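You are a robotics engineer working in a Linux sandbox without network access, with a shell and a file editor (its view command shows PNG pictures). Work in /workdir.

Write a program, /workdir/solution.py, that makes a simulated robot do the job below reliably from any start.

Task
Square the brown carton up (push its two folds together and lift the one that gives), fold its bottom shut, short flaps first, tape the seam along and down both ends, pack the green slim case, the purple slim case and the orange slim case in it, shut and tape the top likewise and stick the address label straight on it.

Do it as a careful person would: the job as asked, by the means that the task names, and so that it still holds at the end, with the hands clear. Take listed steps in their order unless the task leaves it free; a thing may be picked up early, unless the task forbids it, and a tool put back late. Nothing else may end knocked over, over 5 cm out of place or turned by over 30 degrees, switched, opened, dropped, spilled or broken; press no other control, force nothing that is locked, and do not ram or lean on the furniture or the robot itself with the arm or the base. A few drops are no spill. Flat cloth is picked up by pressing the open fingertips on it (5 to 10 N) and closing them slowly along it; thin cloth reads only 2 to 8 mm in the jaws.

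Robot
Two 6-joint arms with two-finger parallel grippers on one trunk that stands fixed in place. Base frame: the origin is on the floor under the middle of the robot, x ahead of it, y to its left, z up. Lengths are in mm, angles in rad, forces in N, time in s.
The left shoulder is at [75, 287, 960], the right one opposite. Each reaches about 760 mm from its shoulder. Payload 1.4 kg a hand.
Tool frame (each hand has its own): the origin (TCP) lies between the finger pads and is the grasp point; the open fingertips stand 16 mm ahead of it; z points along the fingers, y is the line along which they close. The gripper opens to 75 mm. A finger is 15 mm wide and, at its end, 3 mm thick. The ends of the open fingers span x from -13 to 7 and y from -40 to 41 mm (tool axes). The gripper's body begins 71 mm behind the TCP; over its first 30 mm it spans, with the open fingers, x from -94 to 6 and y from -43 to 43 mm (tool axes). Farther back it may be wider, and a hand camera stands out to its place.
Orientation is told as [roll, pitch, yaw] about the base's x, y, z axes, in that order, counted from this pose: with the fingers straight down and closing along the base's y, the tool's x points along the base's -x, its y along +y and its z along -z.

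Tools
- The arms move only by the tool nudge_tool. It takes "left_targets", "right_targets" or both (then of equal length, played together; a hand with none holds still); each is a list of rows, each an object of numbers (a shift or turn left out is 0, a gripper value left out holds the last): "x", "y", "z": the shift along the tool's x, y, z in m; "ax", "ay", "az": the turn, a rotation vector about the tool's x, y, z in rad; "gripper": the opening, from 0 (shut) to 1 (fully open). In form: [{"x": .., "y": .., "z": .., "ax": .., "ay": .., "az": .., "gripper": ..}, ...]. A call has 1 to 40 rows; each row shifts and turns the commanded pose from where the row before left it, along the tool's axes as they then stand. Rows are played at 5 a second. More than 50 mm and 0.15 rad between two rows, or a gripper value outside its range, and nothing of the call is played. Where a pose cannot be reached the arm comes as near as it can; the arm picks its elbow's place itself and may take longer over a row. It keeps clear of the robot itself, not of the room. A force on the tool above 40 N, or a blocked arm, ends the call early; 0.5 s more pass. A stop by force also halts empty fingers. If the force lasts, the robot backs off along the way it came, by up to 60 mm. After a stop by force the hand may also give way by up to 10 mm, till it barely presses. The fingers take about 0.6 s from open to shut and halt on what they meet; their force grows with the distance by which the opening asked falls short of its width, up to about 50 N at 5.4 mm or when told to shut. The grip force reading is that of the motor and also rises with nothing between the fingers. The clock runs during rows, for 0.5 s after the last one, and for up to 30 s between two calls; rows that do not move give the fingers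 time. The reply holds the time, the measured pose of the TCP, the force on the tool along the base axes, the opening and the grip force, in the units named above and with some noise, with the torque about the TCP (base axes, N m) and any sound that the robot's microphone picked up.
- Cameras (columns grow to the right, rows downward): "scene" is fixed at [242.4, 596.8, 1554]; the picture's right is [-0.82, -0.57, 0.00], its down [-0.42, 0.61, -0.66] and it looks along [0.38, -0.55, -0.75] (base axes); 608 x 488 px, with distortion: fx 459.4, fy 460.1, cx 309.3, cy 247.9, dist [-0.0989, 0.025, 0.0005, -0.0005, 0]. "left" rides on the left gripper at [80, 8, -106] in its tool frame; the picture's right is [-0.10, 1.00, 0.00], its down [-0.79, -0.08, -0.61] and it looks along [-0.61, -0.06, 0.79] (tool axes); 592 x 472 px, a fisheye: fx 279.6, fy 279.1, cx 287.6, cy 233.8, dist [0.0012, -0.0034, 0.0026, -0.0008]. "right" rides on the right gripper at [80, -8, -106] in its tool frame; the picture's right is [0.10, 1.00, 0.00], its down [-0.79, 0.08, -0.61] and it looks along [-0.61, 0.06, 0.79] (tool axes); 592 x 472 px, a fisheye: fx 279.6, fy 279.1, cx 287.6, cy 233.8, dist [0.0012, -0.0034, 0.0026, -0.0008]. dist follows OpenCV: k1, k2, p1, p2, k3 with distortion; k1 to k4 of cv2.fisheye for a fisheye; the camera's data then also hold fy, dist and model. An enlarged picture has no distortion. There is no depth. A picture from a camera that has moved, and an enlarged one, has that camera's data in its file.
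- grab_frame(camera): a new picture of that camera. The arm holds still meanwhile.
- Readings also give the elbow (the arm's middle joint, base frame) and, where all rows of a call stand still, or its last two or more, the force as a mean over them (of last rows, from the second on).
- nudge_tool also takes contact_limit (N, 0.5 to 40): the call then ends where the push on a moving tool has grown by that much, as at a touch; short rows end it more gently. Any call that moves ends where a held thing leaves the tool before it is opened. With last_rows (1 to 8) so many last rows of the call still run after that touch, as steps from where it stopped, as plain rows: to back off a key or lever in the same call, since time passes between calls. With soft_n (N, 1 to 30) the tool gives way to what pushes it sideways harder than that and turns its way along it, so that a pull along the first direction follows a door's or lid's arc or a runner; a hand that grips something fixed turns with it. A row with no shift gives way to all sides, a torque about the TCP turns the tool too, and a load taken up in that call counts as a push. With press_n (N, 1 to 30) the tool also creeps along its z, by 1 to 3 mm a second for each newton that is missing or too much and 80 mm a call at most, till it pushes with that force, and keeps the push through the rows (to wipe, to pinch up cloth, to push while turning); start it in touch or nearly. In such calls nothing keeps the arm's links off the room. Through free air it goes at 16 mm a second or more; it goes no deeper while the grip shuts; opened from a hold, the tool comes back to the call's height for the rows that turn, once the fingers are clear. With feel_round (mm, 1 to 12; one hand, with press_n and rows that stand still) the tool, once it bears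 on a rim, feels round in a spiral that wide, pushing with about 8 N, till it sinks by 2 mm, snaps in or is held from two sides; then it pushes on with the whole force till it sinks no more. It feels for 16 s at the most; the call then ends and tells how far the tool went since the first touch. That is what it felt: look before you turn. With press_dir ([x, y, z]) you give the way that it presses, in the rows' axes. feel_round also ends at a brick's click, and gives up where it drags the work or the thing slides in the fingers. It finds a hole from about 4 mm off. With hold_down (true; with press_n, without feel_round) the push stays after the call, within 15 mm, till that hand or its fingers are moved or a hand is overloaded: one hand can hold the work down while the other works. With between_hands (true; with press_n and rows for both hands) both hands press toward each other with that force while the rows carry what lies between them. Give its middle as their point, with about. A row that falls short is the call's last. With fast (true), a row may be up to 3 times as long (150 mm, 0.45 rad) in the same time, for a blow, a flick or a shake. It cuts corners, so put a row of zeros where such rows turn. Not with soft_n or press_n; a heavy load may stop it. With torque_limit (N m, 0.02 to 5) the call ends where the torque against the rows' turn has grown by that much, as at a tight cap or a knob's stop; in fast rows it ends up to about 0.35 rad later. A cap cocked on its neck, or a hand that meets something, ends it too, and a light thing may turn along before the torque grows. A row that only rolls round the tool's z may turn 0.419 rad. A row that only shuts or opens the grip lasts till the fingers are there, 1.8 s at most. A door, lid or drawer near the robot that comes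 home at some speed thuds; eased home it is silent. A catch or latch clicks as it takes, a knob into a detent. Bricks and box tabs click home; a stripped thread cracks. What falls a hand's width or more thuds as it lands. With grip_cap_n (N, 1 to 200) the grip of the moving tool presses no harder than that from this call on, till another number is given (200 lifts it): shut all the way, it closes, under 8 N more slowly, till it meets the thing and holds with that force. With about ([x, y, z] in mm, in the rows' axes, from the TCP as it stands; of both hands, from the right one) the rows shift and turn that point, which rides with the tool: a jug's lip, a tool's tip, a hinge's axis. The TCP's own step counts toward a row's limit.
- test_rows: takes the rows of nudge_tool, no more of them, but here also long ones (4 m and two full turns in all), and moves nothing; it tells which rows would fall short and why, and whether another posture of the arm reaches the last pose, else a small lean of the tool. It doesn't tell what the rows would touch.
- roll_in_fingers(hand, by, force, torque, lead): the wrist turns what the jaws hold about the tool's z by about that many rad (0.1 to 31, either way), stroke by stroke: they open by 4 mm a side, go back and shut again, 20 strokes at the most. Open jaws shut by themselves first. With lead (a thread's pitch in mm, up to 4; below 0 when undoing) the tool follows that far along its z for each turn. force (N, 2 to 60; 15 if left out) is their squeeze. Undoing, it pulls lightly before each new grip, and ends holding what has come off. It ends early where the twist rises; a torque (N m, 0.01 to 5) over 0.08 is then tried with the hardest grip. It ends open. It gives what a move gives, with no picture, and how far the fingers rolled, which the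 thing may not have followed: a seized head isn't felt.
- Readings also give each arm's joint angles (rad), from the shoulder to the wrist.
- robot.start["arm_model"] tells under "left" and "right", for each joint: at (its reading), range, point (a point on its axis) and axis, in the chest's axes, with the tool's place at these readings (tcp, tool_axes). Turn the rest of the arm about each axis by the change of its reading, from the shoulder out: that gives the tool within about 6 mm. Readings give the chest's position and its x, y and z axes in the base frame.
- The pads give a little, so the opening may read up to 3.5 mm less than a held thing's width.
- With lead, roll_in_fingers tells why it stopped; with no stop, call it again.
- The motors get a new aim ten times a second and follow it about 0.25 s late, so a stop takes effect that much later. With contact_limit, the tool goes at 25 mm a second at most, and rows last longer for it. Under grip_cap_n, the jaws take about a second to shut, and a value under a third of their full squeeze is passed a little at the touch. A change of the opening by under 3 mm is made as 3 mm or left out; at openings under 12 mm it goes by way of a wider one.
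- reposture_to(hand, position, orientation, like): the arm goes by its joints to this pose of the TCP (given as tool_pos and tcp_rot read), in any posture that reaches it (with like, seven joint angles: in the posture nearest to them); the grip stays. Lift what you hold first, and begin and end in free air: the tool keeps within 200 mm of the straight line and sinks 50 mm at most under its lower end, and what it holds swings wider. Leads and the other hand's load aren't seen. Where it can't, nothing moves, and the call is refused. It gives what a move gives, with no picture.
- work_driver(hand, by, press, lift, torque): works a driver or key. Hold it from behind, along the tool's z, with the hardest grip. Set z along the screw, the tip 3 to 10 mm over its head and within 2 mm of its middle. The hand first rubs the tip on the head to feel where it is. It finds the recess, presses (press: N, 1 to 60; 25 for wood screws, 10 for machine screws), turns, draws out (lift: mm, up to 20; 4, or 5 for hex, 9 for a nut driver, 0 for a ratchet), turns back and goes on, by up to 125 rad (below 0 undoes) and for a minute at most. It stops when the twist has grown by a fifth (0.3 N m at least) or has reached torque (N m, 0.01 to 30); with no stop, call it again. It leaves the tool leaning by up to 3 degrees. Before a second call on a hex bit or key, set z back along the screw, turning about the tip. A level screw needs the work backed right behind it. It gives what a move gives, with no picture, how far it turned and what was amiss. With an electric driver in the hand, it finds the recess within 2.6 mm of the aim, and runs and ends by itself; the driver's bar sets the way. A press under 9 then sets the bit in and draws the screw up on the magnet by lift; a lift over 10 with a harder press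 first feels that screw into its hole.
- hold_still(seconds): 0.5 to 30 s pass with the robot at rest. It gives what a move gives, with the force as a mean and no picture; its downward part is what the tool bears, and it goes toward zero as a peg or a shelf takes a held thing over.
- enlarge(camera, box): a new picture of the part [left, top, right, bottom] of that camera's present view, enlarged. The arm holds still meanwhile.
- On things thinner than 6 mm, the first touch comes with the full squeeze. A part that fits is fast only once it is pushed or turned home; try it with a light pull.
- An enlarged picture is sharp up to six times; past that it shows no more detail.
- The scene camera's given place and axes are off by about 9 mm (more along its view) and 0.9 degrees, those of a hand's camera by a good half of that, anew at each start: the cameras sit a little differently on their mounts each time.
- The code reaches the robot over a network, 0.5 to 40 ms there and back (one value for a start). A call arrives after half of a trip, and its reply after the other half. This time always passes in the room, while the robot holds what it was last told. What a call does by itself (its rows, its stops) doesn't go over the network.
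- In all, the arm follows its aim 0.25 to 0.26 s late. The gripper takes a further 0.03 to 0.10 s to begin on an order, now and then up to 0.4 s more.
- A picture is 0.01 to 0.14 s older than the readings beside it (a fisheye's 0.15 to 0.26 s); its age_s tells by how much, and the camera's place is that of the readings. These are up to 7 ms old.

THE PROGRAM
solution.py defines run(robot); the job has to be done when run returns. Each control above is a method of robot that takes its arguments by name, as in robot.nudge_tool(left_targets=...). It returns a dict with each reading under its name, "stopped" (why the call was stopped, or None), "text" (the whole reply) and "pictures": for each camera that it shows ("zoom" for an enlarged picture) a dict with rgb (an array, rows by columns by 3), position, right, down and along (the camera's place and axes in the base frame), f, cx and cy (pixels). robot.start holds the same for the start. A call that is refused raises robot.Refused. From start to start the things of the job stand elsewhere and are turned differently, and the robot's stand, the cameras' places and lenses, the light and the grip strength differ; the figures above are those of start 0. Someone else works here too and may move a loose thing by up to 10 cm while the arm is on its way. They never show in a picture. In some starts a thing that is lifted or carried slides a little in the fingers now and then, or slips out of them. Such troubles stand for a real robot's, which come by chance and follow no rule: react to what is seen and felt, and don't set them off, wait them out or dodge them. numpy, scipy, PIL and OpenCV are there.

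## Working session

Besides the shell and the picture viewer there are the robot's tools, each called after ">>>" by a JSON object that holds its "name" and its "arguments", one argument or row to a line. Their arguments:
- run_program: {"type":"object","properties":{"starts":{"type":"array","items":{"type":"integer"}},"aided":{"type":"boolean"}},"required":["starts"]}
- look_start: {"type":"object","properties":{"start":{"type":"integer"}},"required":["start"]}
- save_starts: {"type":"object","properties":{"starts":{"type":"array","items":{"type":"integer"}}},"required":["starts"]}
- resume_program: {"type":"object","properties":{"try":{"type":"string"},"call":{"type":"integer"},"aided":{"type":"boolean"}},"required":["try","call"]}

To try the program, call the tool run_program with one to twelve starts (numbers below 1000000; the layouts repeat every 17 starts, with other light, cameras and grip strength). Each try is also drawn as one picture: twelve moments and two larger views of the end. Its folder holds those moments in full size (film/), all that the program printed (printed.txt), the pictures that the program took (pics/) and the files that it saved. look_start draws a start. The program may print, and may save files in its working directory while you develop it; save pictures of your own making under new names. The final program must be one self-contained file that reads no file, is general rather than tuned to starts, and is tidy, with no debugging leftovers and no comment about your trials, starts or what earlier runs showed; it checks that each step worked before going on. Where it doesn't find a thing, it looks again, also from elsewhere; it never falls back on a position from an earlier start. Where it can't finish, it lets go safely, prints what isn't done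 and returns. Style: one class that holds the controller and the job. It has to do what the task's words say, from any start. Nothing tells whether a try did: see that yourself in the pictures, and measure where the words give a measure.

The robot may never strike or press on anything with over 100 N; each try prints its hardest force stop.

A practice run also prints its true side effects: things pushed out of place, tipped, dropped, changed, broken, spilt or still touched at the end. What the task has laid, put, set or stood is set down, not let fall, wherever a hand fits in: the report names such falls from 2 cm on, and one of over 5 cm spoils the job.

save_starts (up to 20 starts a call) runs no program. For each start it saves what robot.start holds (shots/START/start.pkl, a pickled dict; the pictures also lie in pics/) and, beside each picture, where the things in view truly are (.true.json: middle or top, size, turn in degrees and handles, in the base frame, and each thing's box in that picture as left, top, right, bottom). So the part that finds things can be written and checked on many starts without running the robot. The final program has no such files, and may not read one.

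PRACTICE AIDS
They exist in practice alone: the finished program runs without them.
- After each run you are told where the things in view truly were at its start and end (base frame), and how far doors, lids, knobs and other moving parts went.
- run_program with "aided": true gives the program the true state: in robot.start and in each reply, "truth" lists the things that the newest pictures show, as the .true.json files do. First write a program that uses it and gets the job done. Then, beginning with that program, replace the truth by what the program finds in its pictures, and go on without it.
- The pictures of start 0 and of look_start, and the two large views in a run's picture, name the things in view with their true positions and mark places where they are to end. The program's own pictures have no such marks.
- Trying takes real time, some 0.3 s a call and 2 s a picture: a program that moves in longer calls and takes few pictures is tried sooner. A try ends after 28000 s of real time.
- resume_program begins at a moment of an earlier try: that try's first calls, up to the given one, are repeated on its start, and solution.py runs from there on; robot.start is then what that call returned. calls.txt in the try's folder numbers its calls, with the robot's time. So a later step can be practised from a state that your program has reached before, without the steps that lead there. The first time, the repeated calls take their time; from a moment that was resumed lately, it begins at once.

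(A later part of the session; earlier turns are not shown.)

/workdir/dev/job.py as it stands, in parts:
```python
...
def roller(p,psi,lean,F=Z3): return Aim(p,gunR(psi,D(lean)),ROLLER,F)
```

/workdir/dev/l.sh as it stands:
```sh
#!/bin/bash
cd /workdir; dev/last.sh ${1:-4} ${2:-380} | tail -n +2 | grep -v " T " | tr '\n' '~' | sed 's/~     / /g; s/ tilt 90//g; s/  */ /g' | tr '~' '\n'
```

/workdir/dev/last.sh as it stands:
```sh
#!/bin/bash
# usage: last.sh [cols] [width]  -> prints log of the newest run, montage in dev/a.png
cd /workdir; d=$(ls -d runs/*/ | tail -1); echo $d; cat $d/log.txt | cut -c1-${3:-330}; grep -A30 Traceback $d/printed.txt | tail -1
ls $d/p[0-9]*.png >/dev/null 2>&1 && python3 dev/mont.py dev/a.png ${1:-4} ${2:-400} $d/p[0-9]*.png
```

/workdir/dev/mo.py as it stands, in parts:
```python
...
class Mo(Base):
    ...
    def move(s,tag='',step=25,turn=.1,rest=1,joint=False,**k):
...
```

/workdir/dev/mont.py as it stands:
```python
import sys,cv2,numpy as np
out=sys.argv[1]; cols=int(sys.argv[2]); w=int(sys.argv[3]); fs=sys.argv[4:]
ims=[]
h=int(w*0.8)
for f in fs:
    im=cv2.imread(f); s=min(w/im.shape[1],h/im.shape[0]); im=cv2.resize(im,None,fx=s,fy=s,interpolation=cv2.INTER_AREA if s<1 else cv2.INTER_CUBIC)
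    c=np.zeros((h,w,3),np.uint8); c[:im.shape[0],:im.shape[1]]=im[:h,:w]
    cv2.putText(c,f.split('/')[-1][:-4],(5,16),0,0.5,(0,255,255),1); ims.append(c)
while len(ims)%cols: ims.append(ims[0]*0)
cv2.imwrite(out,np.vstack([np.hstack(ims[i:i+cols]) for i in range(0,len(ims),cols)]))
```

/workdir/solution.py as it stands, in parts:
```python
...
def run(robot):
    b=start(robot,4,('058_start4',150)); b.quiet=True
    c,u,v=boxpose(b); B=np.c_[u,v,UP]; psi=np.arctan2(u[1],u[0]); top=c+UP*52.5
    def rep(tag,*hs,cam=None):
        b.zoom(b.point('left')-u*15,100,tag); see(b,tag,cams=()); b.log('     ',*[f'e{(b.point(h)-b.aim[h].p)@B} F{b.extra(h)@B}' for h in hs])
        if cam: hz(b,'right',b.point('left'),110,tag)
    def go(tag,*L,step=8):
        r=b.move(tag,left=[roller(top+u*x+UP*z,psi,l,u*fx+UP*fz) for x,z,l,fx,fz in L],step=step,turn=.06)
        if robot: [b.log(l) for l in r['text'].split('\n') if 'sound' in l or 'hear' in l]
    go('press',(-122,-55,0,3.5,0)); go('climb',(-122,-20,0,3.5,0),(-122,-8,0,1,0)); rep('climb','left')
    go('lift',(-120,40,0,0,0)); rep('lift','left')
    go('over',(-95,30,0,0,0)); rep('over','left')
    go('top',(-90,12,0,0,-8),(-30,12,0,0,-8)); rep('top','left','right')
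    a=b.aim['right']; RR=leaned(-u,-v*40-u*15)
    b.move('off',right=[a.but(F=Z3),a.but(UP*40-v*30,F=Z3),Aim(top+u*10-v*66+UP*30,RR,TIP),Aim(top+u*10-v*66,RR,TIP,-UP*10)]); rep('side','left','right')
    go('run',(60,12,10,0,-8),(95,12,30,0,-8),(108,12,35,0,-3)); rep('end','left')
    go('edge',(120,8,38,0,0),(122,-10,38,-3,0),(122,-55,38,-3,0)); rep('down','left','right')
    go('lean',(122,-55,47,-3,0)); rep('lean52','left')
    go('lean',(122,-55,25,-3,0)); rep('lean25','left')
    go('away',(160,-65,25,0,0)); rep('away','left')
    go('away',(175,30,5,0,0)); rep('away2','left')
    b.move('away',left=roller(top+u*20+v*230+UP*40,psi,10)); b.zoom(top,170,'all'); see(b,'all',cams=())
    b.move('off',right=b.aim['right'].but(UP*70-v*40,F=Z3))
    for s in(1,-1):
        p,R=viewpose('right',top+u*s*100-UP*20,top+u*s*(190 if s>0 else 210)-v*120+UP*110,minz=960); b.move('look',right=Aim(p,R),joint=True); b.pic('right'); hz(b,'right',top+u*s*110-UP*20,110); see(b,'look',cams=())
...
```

View /workdir/dev/a.png

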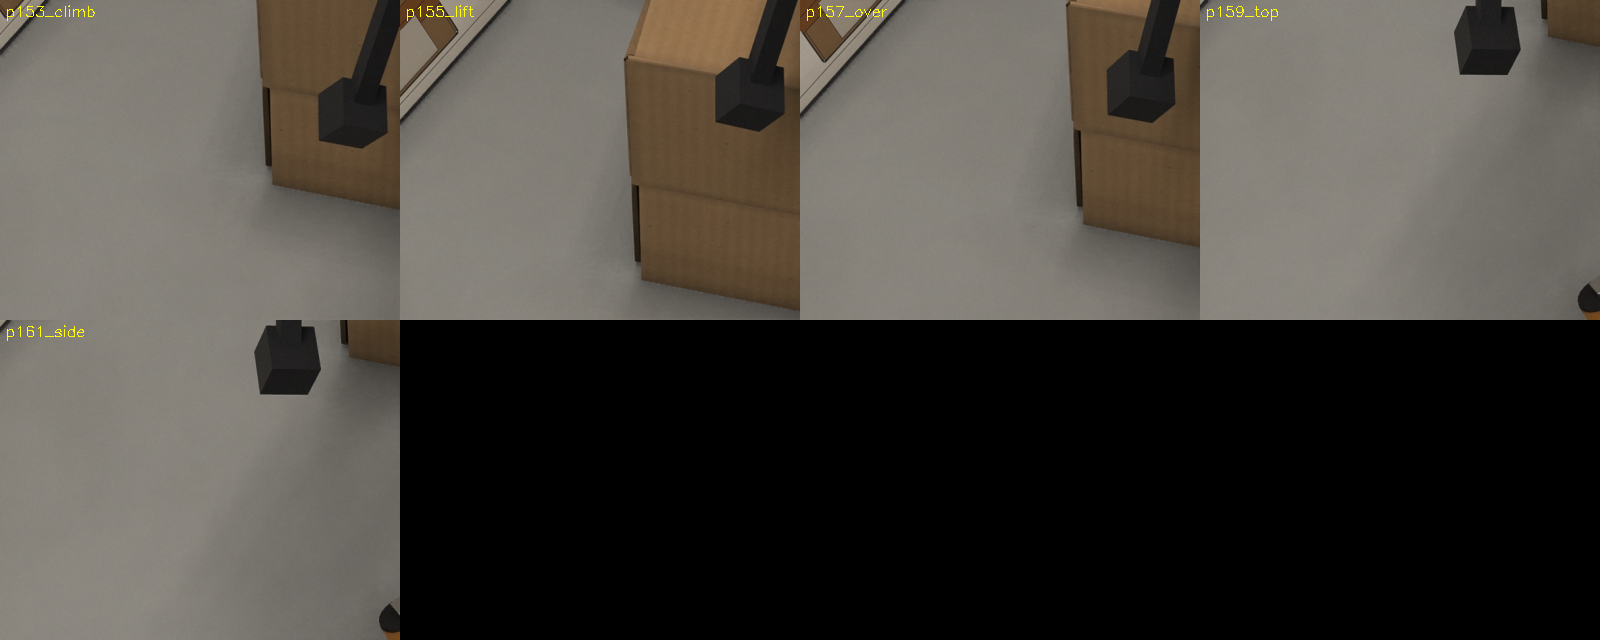

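```bash
cd /workdir; diff <(head -152 runs/058_start4/calls.txt) <(head -152 runs/059_start4/calls.txt) | head; python3 - <<'E'
import pickle
for r in ('058_start4','059_start4'):
    h=pickle.load(open(f'/workdir/runs/{r}/hist.pkl','rb'))
    for e in h:
        if e['n'] in (150,151,152): print(r,e['n'],e['tag'],e['r']['left_tool_pos'],e['r']['left_tcp_rot'],e['r']['left_grip_width'],e['cmd']['left'][0].round(),e['r']['clock'])
E
python3 dev/mont.py dev/a.png 6 260 runs/059_start4/film/*.png
```

```text
145,152c145,152
< 145 226.9 s nudge_tool
< 146 229.5 s nudge_tool
< 147 230.5 s nudge_tool
< 148 231.4 s nudge_tool
< 149 232.4 s nudge_tool
< 150 233.4 s nudge_tool
< 151 233.4 s grab_frame
< 152 233.5 s enlarge
---
058_start4 150 settle [259.2, -54.0, 1066.0] [2.419, -1.564, 2.564] 21.8 [ 261.  -56. 1119.] 233.4
058_start4 151 pic [259.2, -54.0, 1066.0] [2.419, -1.564, 2.564] 21.8 [ 261.  -56. 1119.] 233.4
058_start4 152 pic [259.2, -54.0, 1066.0] [2.419, -1.564, 2.564] 21.8 [ 261.  -56. 1119.] 233.4
059_start4 150 settle [259.2, -54.0, 1066.0] [2.419, -1.564, 2.564] 21.8 [ 261.  -56. 1119.] 233.4
059_start4 151 press [477.6, 112.7, 999.5] [0.94, -1.098, -1.784] 0.0 [ 305.  -46. 1125.] 233.7
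059_start4 152 climb [475.8, 90.7, 1029.7] [0.81, -1.122, -1.682] 0.0 [ 284.  -44. 1172.] 235.8
```

View /workdir/dev/a.png

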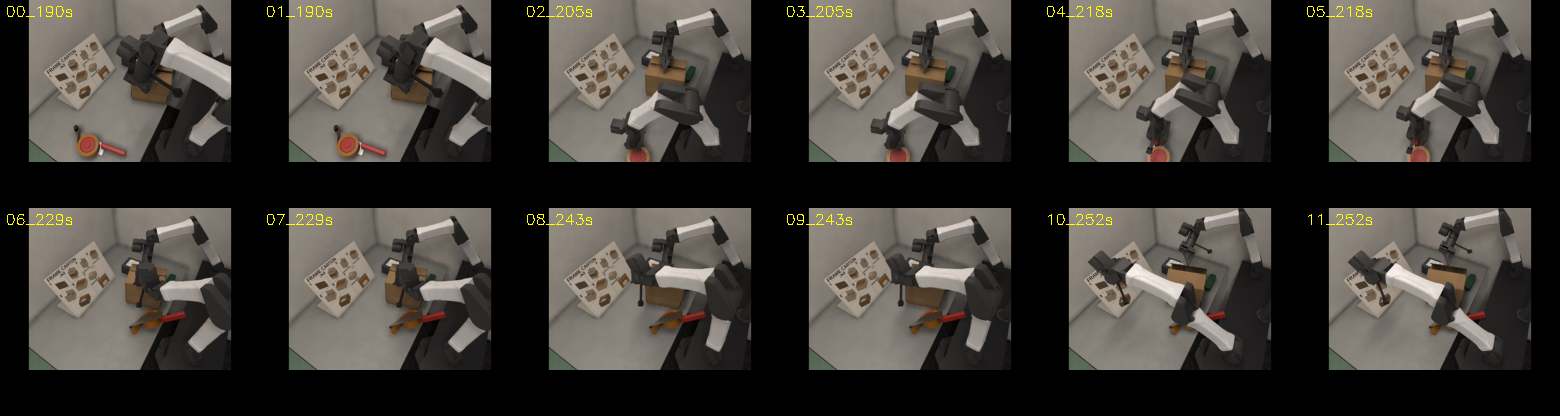

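```bash
cd /workdir; sed -n 141,151p runs/059_start4/calls.txt | tr '\n' ';'; python3 - <<'E'
import pickle
h=pickle.load(open('/workdir/runs/058_start4/hist.pkl','rb'))
for e in h:
    if 132<e['n']<162: print(e['n'],e['tag'],e['r']['left_tool_pos'],e['r']['left_grip_width'],e['r']['left_grip_force'],{k:v for k,v in e['truth'].get('red tape gun',{}).items() if k in('centre','yaw','tilt')} if e['tag']=='pic' else '')
E
python3 dev/mont.py dev/a.png 2 600 runs/059_start4/film/05*.png runs/059_start4/film/08*.png
```

```text
141 209.7 s grab_frame;142 217.7 s nudge_tool;143 219.6 s nudge_tool;144 221.8 s nudge_tool;145 225.9 s nudge_tool;146 228.5 s nudge_tool;147 229.5 s nudge_tool;148 230.4 s nudge_tool;149 231.4 s nudge_tool;150 232.3 s nudge_tool;151 233.7 s nudge_tool;133 pic [322.5, 261.5, 1074.6] 0.0 18.1 {'centre': [469.0, 484.0, 769.0], 'yaw': 10.0, 'tilt': 0}
134 gun [399.7, 454.3, 863.9] 55.1 0.1 
135 gun [397.0, 454.9, 763.6] 55.1 0.0 
136 grip [397.9, 455.7, 762.9] 21.8 53.9 
137 turn [401.5, 377.5, 768.1] 21.8 53.7 
138 set [400.3, 376.8, 764.3] 21.8 53.8 
139 grip [400.6, 377.3, 764.8] 54.8 0.0 
140 by [401.4, 376.7, 875.5] 54.8 0.1 
141 pic [401.4, 376.7, 875.5] 54.8 0.1 {'centre': [360.0, 443.0, 769.0], 'yaw': 109.0, 'tilt': 0}
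142 gun [386.9, 406.8, 764.5] 54.8 0.0 
143 grip [389.3, 407.1, 764.3] 21.8 54.1 
144 by [392.3, 407.7, 896.9] 21.8 54.0 
145 bring [205.1, 70.3, 1156.9] 21.8 53.7 
146 bring [258.7, -54.4, 1067.1] 21.8 53.9 
147 settle [258.7, -55.2, 1069.1] 21.8 54.1 
148 settle [258.1, -54.2, 1065.5] 21.8 53.8 
149 settle [258.9, -54.4, 1065.8] 21.8 54.3 
150 settle [259.2, -54.0, 1066.0] 21.8 54.0 
151 pic [259.2, -54.0, 1066.0] 21.8 54.0 {'centre': [242.0, -60.0, 1018.0], 'yaw': -93.0, 'tilt': 92}
152 pic [259.2, -54.0, 1066.0] 21.8 54.0 {'centre': [242.0, -60.0, 1018.0], 'yaw': -93.0, 'tilt': 92}
153 press [281.4, -48.2, 1070.0] 21.8 54.0 
154 pic [281.4, -48.2, 1070.0] 21.8 54.0 {'centre': [262.0, -56.0, 1021.0], 'yaw': -63.0, 'tilt': 93}
155 pic [281.4, -48.2, 1070.0] 21.8 54.0 {'centre': [262.0, -56.0, 1021.0], 'yaw': -63.0, 'tilt': 93}
156 up [302.5, -38.5, 1156.7] 21.8 53.9 
157 pic [302.5, -38.5, 1156.7] 21.8 53.9 {'centre': [293.0, -51.0, 1107.0], 'yaw': -28.0, 'tilt': 100}
158 pic [302.5, -38.5, 1156.7] 21.8 53.9 {'centre': [293.0, -51.0, 1107.0], 'yaw': -28.0, 'tilt': 100}
159 edge [373.6, -21.7, 1124.5] 21.8 53.2 
160 pic [373.6, -21.7, 1124.5] 21.8 53.2 {'centre': [357.0, -30.0, 1081.0], 'yaw': -53.0, 'tilt': 92}
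161 pic [373.6, -21.7, 1124.5] 21.8 53.2 {'centre': [357.0, -30.0, 1081.0], 'yaw': -53.0, 'tilt': 92}
```

View /workdir/dev/a.png

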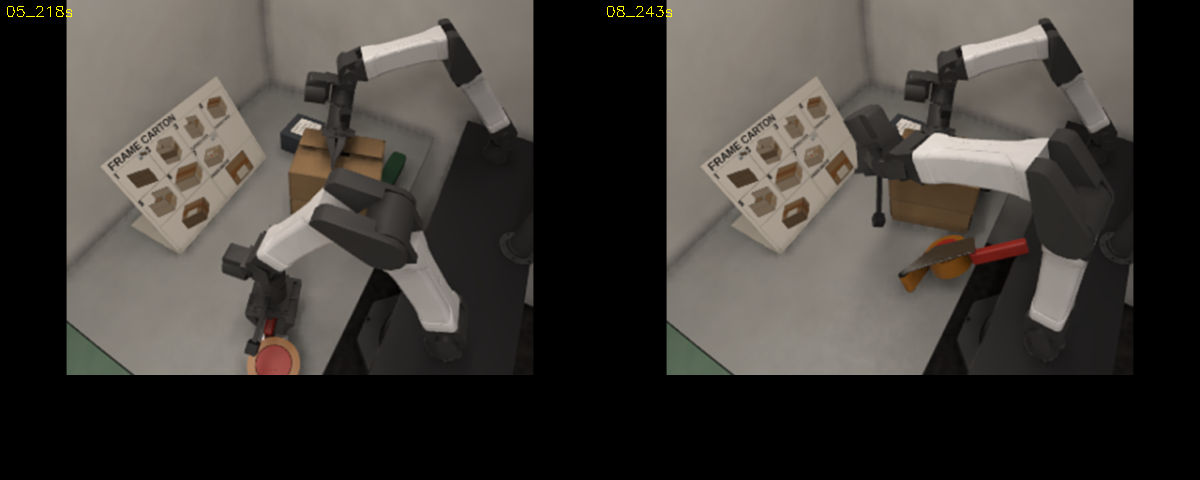

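```bash
cd /workdir
python3 - <<'E'
s=open('solution.py').read()
s=s.replace("('058_start4',150)","('058_start4',144)")
s=s.replace("    go('press'","    b.move('bring',left=roller(top-u*160+v*130+UP*30,psi,0),joint=True); b.move('bring',left=[roller(top-u*160+UP*20,psi,0),roller(top-u*145-UP*50,psi,0)]); assert not robot or b.r['left_grip_width']>10\n    go('press'")
s=s.replace("b.move('away',left=roller(top+u*20+v*230+UP*40,psi,10))","b.move('away',left=[roller(top+UP*50,psi,0),roller(top-u*150+v*180+UP*50,psi,0)])")
open('solution.py','w').write(s)
E
python3 solution.py 2>&1| grep -v "^  *e" | cut -c1-150 | tail -6
```

```text
away l [586.4  35.1 863.5] m0.39 [0.16, 0.91, 1.04, -0.38, 0.43, 0.44]
away l [600.9  39.1 958.5] m0.45 [0.21, 0.59, 1.17, -0.19, 0.48, 0.09]
away l [239.5 125.5 978.5] m0.46 [0.23, -0.98, 2.38, 0.18, 0.5, 0.0]
off r [ 470.3 -107.2  998.5] m0.26 [0.17, 0.65, 0.99, 1.27, 0.86, -0.01]
look r [ 597.4   44.7 1000.2] m0.07 [0.36, 1.32, 1.07, -1.46, 0.41, -1.82]
look r [ 343.4 -109.3  960.2] m0.37 [1.08, 0.01, 2.68, -0.57, 2.51, -1.65]
```

>>> {"name": "resume_program", "arguments": {
  "try": "058_start4",
  "call": 144,
  "aided": true
}}

```text
start 4: the program ran to its end; ended at 280 s after 34 calls; force stops 0; side effects: parcel is still touched; parcel front bottom is still touched; parcel gun is still touched; parcel back bottom is still touched; picture: runs/060_start4/film.png
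truly, at the start (base frame, mm): brown carton middle [435.0, 235.0, 742.0], turned -90.0 degrees; green slim case middle [317.0, -175.0, 759.0], turned -90.0 degrees; brown carton inside top [390.0, 235.0, 828.0], turned -90.0 degrees; purple slim case middle [401.0, -175.0, 759.0], turned -90.0 degrees; orange slim case middle [485.0, -175.0, 759.0], turned -90.0 degrees; address label middle [605.0, -180.0, 815.0], turned -90.0 degrees; brown carton right bottom flap middle [345.0, 40.0, 745.0], turned to -0.0 degrees (shut 90.0, open 0.0); brown carton back bottom flap middle [341.0, 65.0, 752.0], turned to 0.0 degrees (shut 90.0, open 0.0); brown carton back wall middle [435.0, 65.0, 752.0], turned to 178.0 degrees (shut 90.0, open 0.0); brown carton front bottom flap middle [341.0, 235.0, 742.0], turned to 0.0 degrees (shut 90.0, open 0.0); brown carton left bottom flap middle [345.0, 260.0, 749.0], turned to 0.0 degrees (shut 90.0, open 0.0); brown carton back top flap middle [529.0, 65.0, 752.0], turned to 0.0 degrees (shut 90.0, open 0.0); brown carton left wall middle [435.0, 260.0, 749.0], turned to 2.0 degrees (shut 90.0, open 0.0); label feeder middle [631.0, -180.0, 777.0], turned -90.0 degrees; brown carton front top flap middle [529.0, 235.0, 742.0], turned to 0.0 degrees (shut 90.0, open 0.0); brown carton left top flap middle [525.0, 260.0, 749.0], turned to 0.0 degrees (shut 90.0, open 0.0)
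truly, at the end (base frame, mm): brown carton middle [179.0, -59.0, 864.0], turned -99.0 degrees; green slim case middle [279.0, -241.0, 759.0], turned -38.0 degrees; brown carton inside top [256.0, -73.0, 921.0], turned -99.0 degrees; purple slim case middle [438.0, -305.0, 759.0], turned -107.0 degrees; orange slim case middle [512.0, -247.0, 759.0], turned -101.0 degrees; address label middle [605.0, -180.0, 815.0], turned -90.0 degrees; brown carton back bottom flap middle [297.0, -85.0, 944.0], turned to 76.2 degrees (shut 90.0, open 0.0); red tape gun middle [194.0, 130.0, 1115.0], turned 118.0 degrees; brown carton back wall middle [347.0, -92.0, 891.0], turned to 91.5 degrees (shut 90.0, open 0.0); brown carton right bottom flap middle [245.0, -143.0, 922.0], turned to 89.3 degrees (shut 90.0, open 0.0); brown carton left bottom flap middle [266.0, -7.0, 926.0], turned to 88.9 degrees (shut 90.0, open 0.0); brown carton front bottom flap middle [205.0, -65.0, 939.0], turned to 63.3 degrees (shut 90.0, open 0.0); brown carton right wall middle [245.0, -186.0, 874.0], turned to 88.5 degrees (shut 90.0, open 0.0); brown carton left wall middle [281.0, 35.0, 880.0], turned to 88.5 degrees (shut 90.0, open 0.0); brown carton right top flap middle [259.0, -184.0, 785.0], turned to 2.1 degrees (shut 90.0, open 0.0); brown carton left top flap middle [296.0, 38.0, 791.0], turned to -3.7 degrees (shut 90.0, open 0.0)
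truly, parts that move: brown carton right bottom flap turns from 90 (shut) to 0 (open) degrees: -0 at the start, -0 to 102.5 on the way, 89.3 at the end; brown carton back bottom flap turns from 90 (shut) to 0 (open) degrees: 0 at the start, 0 to 90.3 on the way, 76.2 at the end; brown carton back wall turns from 90 (shut) to 0 (open) degrees: 178 at the start, 89.1 to 178 on the way, 91.5 at the end; brown carton front bottom flap turns from 90 (shut) to 0 (open) degrees: 0 at the start, 0 to 90.3 on the way, 63.3 at the end; brown carton left bottom flap turns from 90 (shut) to 0 (open) degrees: 0 at the start, 0 to 90.1 on the way, 88.9 at the end; brown carton back top flap turns from 90 (shut) to 0 (open) degrees: 0 at the start, 0 to 6.3 on the way, 6.3 at the end; brown carton left wall turns from 90 (shut) to 0 (open) degrees: 2 at the start, 2 to 90.9 on the way, 88.5 at the end; brown carton front top flap turns from 90 (shut) to 0 (open) degrees: 0 at the start, -5.7 to 1.2 on the way, 1.2 at the end
```

```bash
cd /workdir; dev/l.sh 4 400
```

```text
climb t232 [432.5 -8.2 876. ] psi 16 l 90 r 90 f 90 b 82 sq 90 e[11.9 -6.4 13.8] F[ 0.4 -0.5 -1.4]
lift t234 [432.5 -8.2 876. ] psi 16 l 90 r 90 f 90 b 82 sq 90 e[ 1. -5.7 11.2] F[ 0.3 -0.5 -1.4]
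over t236 [432.5 -8.8 876. ] psi 16 l 90 r 90 f 90 b 82 sq 90 e[-3.3 -4.2 4.1] F[ 0.4 0.9 -0.1]
top t239 [432.5 -8.8 876. ] psi 16 l 90 r 90 f 90 b 82 sq 90 e[-78.4 38.4 -62.2] F[ 3.8 1.9 -1.1] e[-11.9 0.8 -3. ] F[ 1.4 0.1 -15.1]
side t245 [483. -70.8 892.2] psi 10 l 89 r 102 f 45 b 85 sq 88 tilt 110 e[-54.1 38.9 -73.2] F[1.4 4.3 3.9] e[4.8 3.4 1.2] F[-1.1 -1.2 -9.4]
end t250 [484.2 -93.2 885. ] psi 36 l 90 r 102 f 42 b 90 sq 88 tilt 99 e[-40. 25.7 -1.9] F[ 2.3 -5.5 -2.3]
down t253 [478.8 -92. 879.2] psi 37 l 90 r 98 f 43 b 89 sq 89 tilt 95 e[-75.9 28.7 50.5] F[ 1.1 -4.2 -7.8] e[ -5.1 -4. -22.7] F[-0.8 -1.4 -4.4]
lean52 t254 [478.5 -92. 879. ] psi 37 l 90 r 98 f 44 b 89 sq 89 tilt 95 e[-73.1 31.8 49.4] F[ 2.2 -3.6 -5.3]
lean25 t256 [473.5 -92.5 874. ] psi 38 l 90 r 92 f 44 b 88 sq 91 tilt 91 e[-87.5 27.1 43.5] F[ 1.6 -5.6 -9.6]
away t258 [474. -92.5 874. ] psi 38 l 90 r 92 f 44 b 88 sq 91 tilt 91 e[-97.7 36.5 51.4] F[ 5.2 -7.4 -10.1]
away2 t262 [480.8 -93.5 883.2] psi 35 l 90 r 98 f 44 b 90 sq 90 tilt 98 e[-81. 28.9 -14.6] F[ 5.1 -8.7 -1.9]
all t266 [479.8 -94. 882.2] psi 36 l 90 r 98 f 44 b 90 sq 90 tilt 97
#173 t=274.7 look r p[ 595.8 17.9 1111.6] e[ -1.6 -26.8 111.4] r[ 4. -11.5 -2.2] F[0 0 2] g0.0 >> the right forearm leant on something, up to 26 N >> stopped in row 29 (right hand): the arm was blocked (forearm on something outside); the commanded pose is now the measured one
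look t275 [464.5 -73.8 876. ] psi 38 l 88 r 88 f 43 b 65 sq 90
look t280 [263. -75.5 877.2] psi 81 l 89 r 89 f 63 b 76 sq 88 tilt 81
```

View /workdir/dev/a.png

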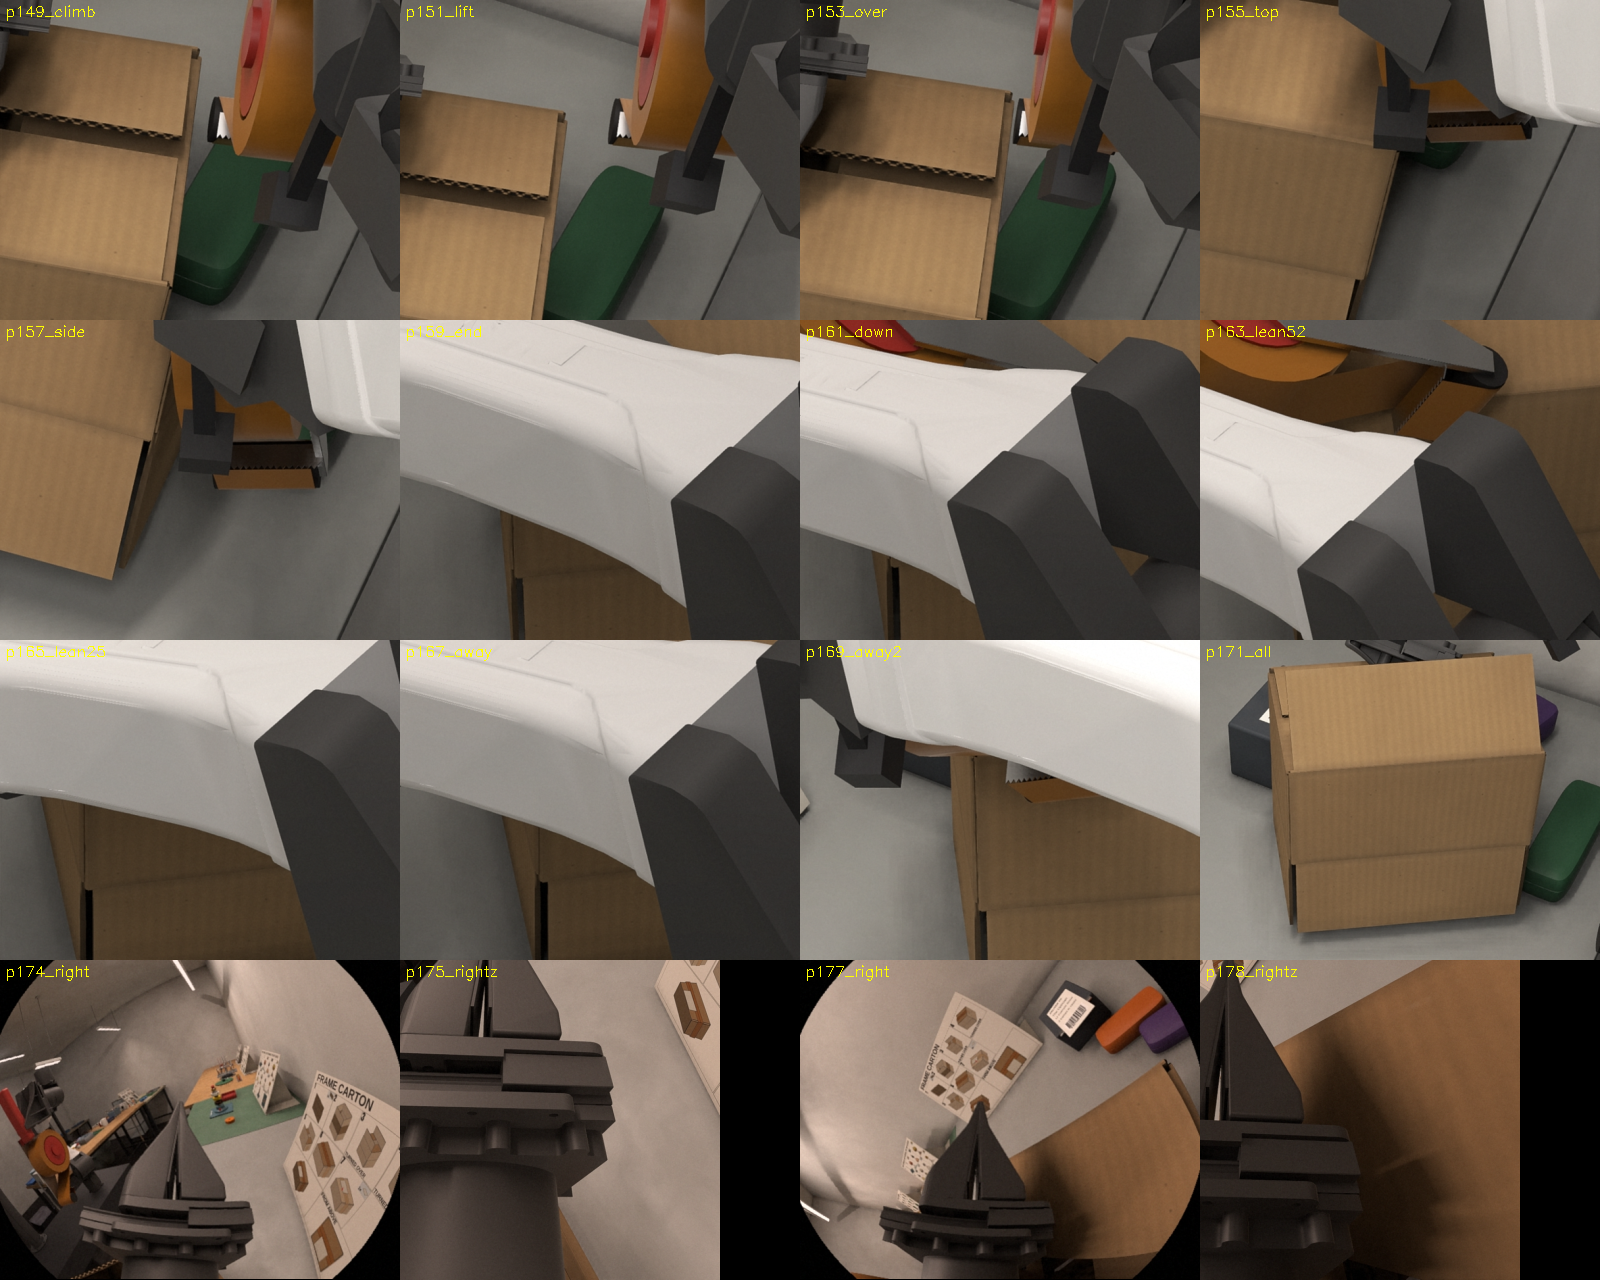

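```bash
cd /workdir && ls dev runs | head -120
```

```text
dev:
__pycache__
a.png
base.py
clear.py
fitk.py
job.py
kin.py
kin0.py
l.sh
last.sh
lay.py
m0.png
m1.png
m2.png
mo.py
mont.py
rect.py
s1.py
s2.py
s3.py
s4.py
s4a.py
tab.py

runs:
002_start1
003_start0
004_start0
005_start4
006_start4
007_start4
008_start4
009_start4
010_start4
011_start4
012_start4
013_start4
014_start4
015_start4
016_start4
017_start4
018_start4
019_start4
020_start4
021_start4
022_start4
023_start0
023_start11
024_start4
025_start4
026_start4
027_start4
028_start4
029_start4
030_start4
031_start4
032_start4
033_start4
034_start6
035_start6
036_start4
037_start4
038_start4
039_start4
040_start4
041_start4
042_start4
043_start4
044_start4
045_start4
046_start4
047_start4
048_start4
049_start4
050_start4
051_start4
052_start4
053_start4
054_start4
055_start4
056_start4
057_start4
058_start4
059_start4
060_start4
```

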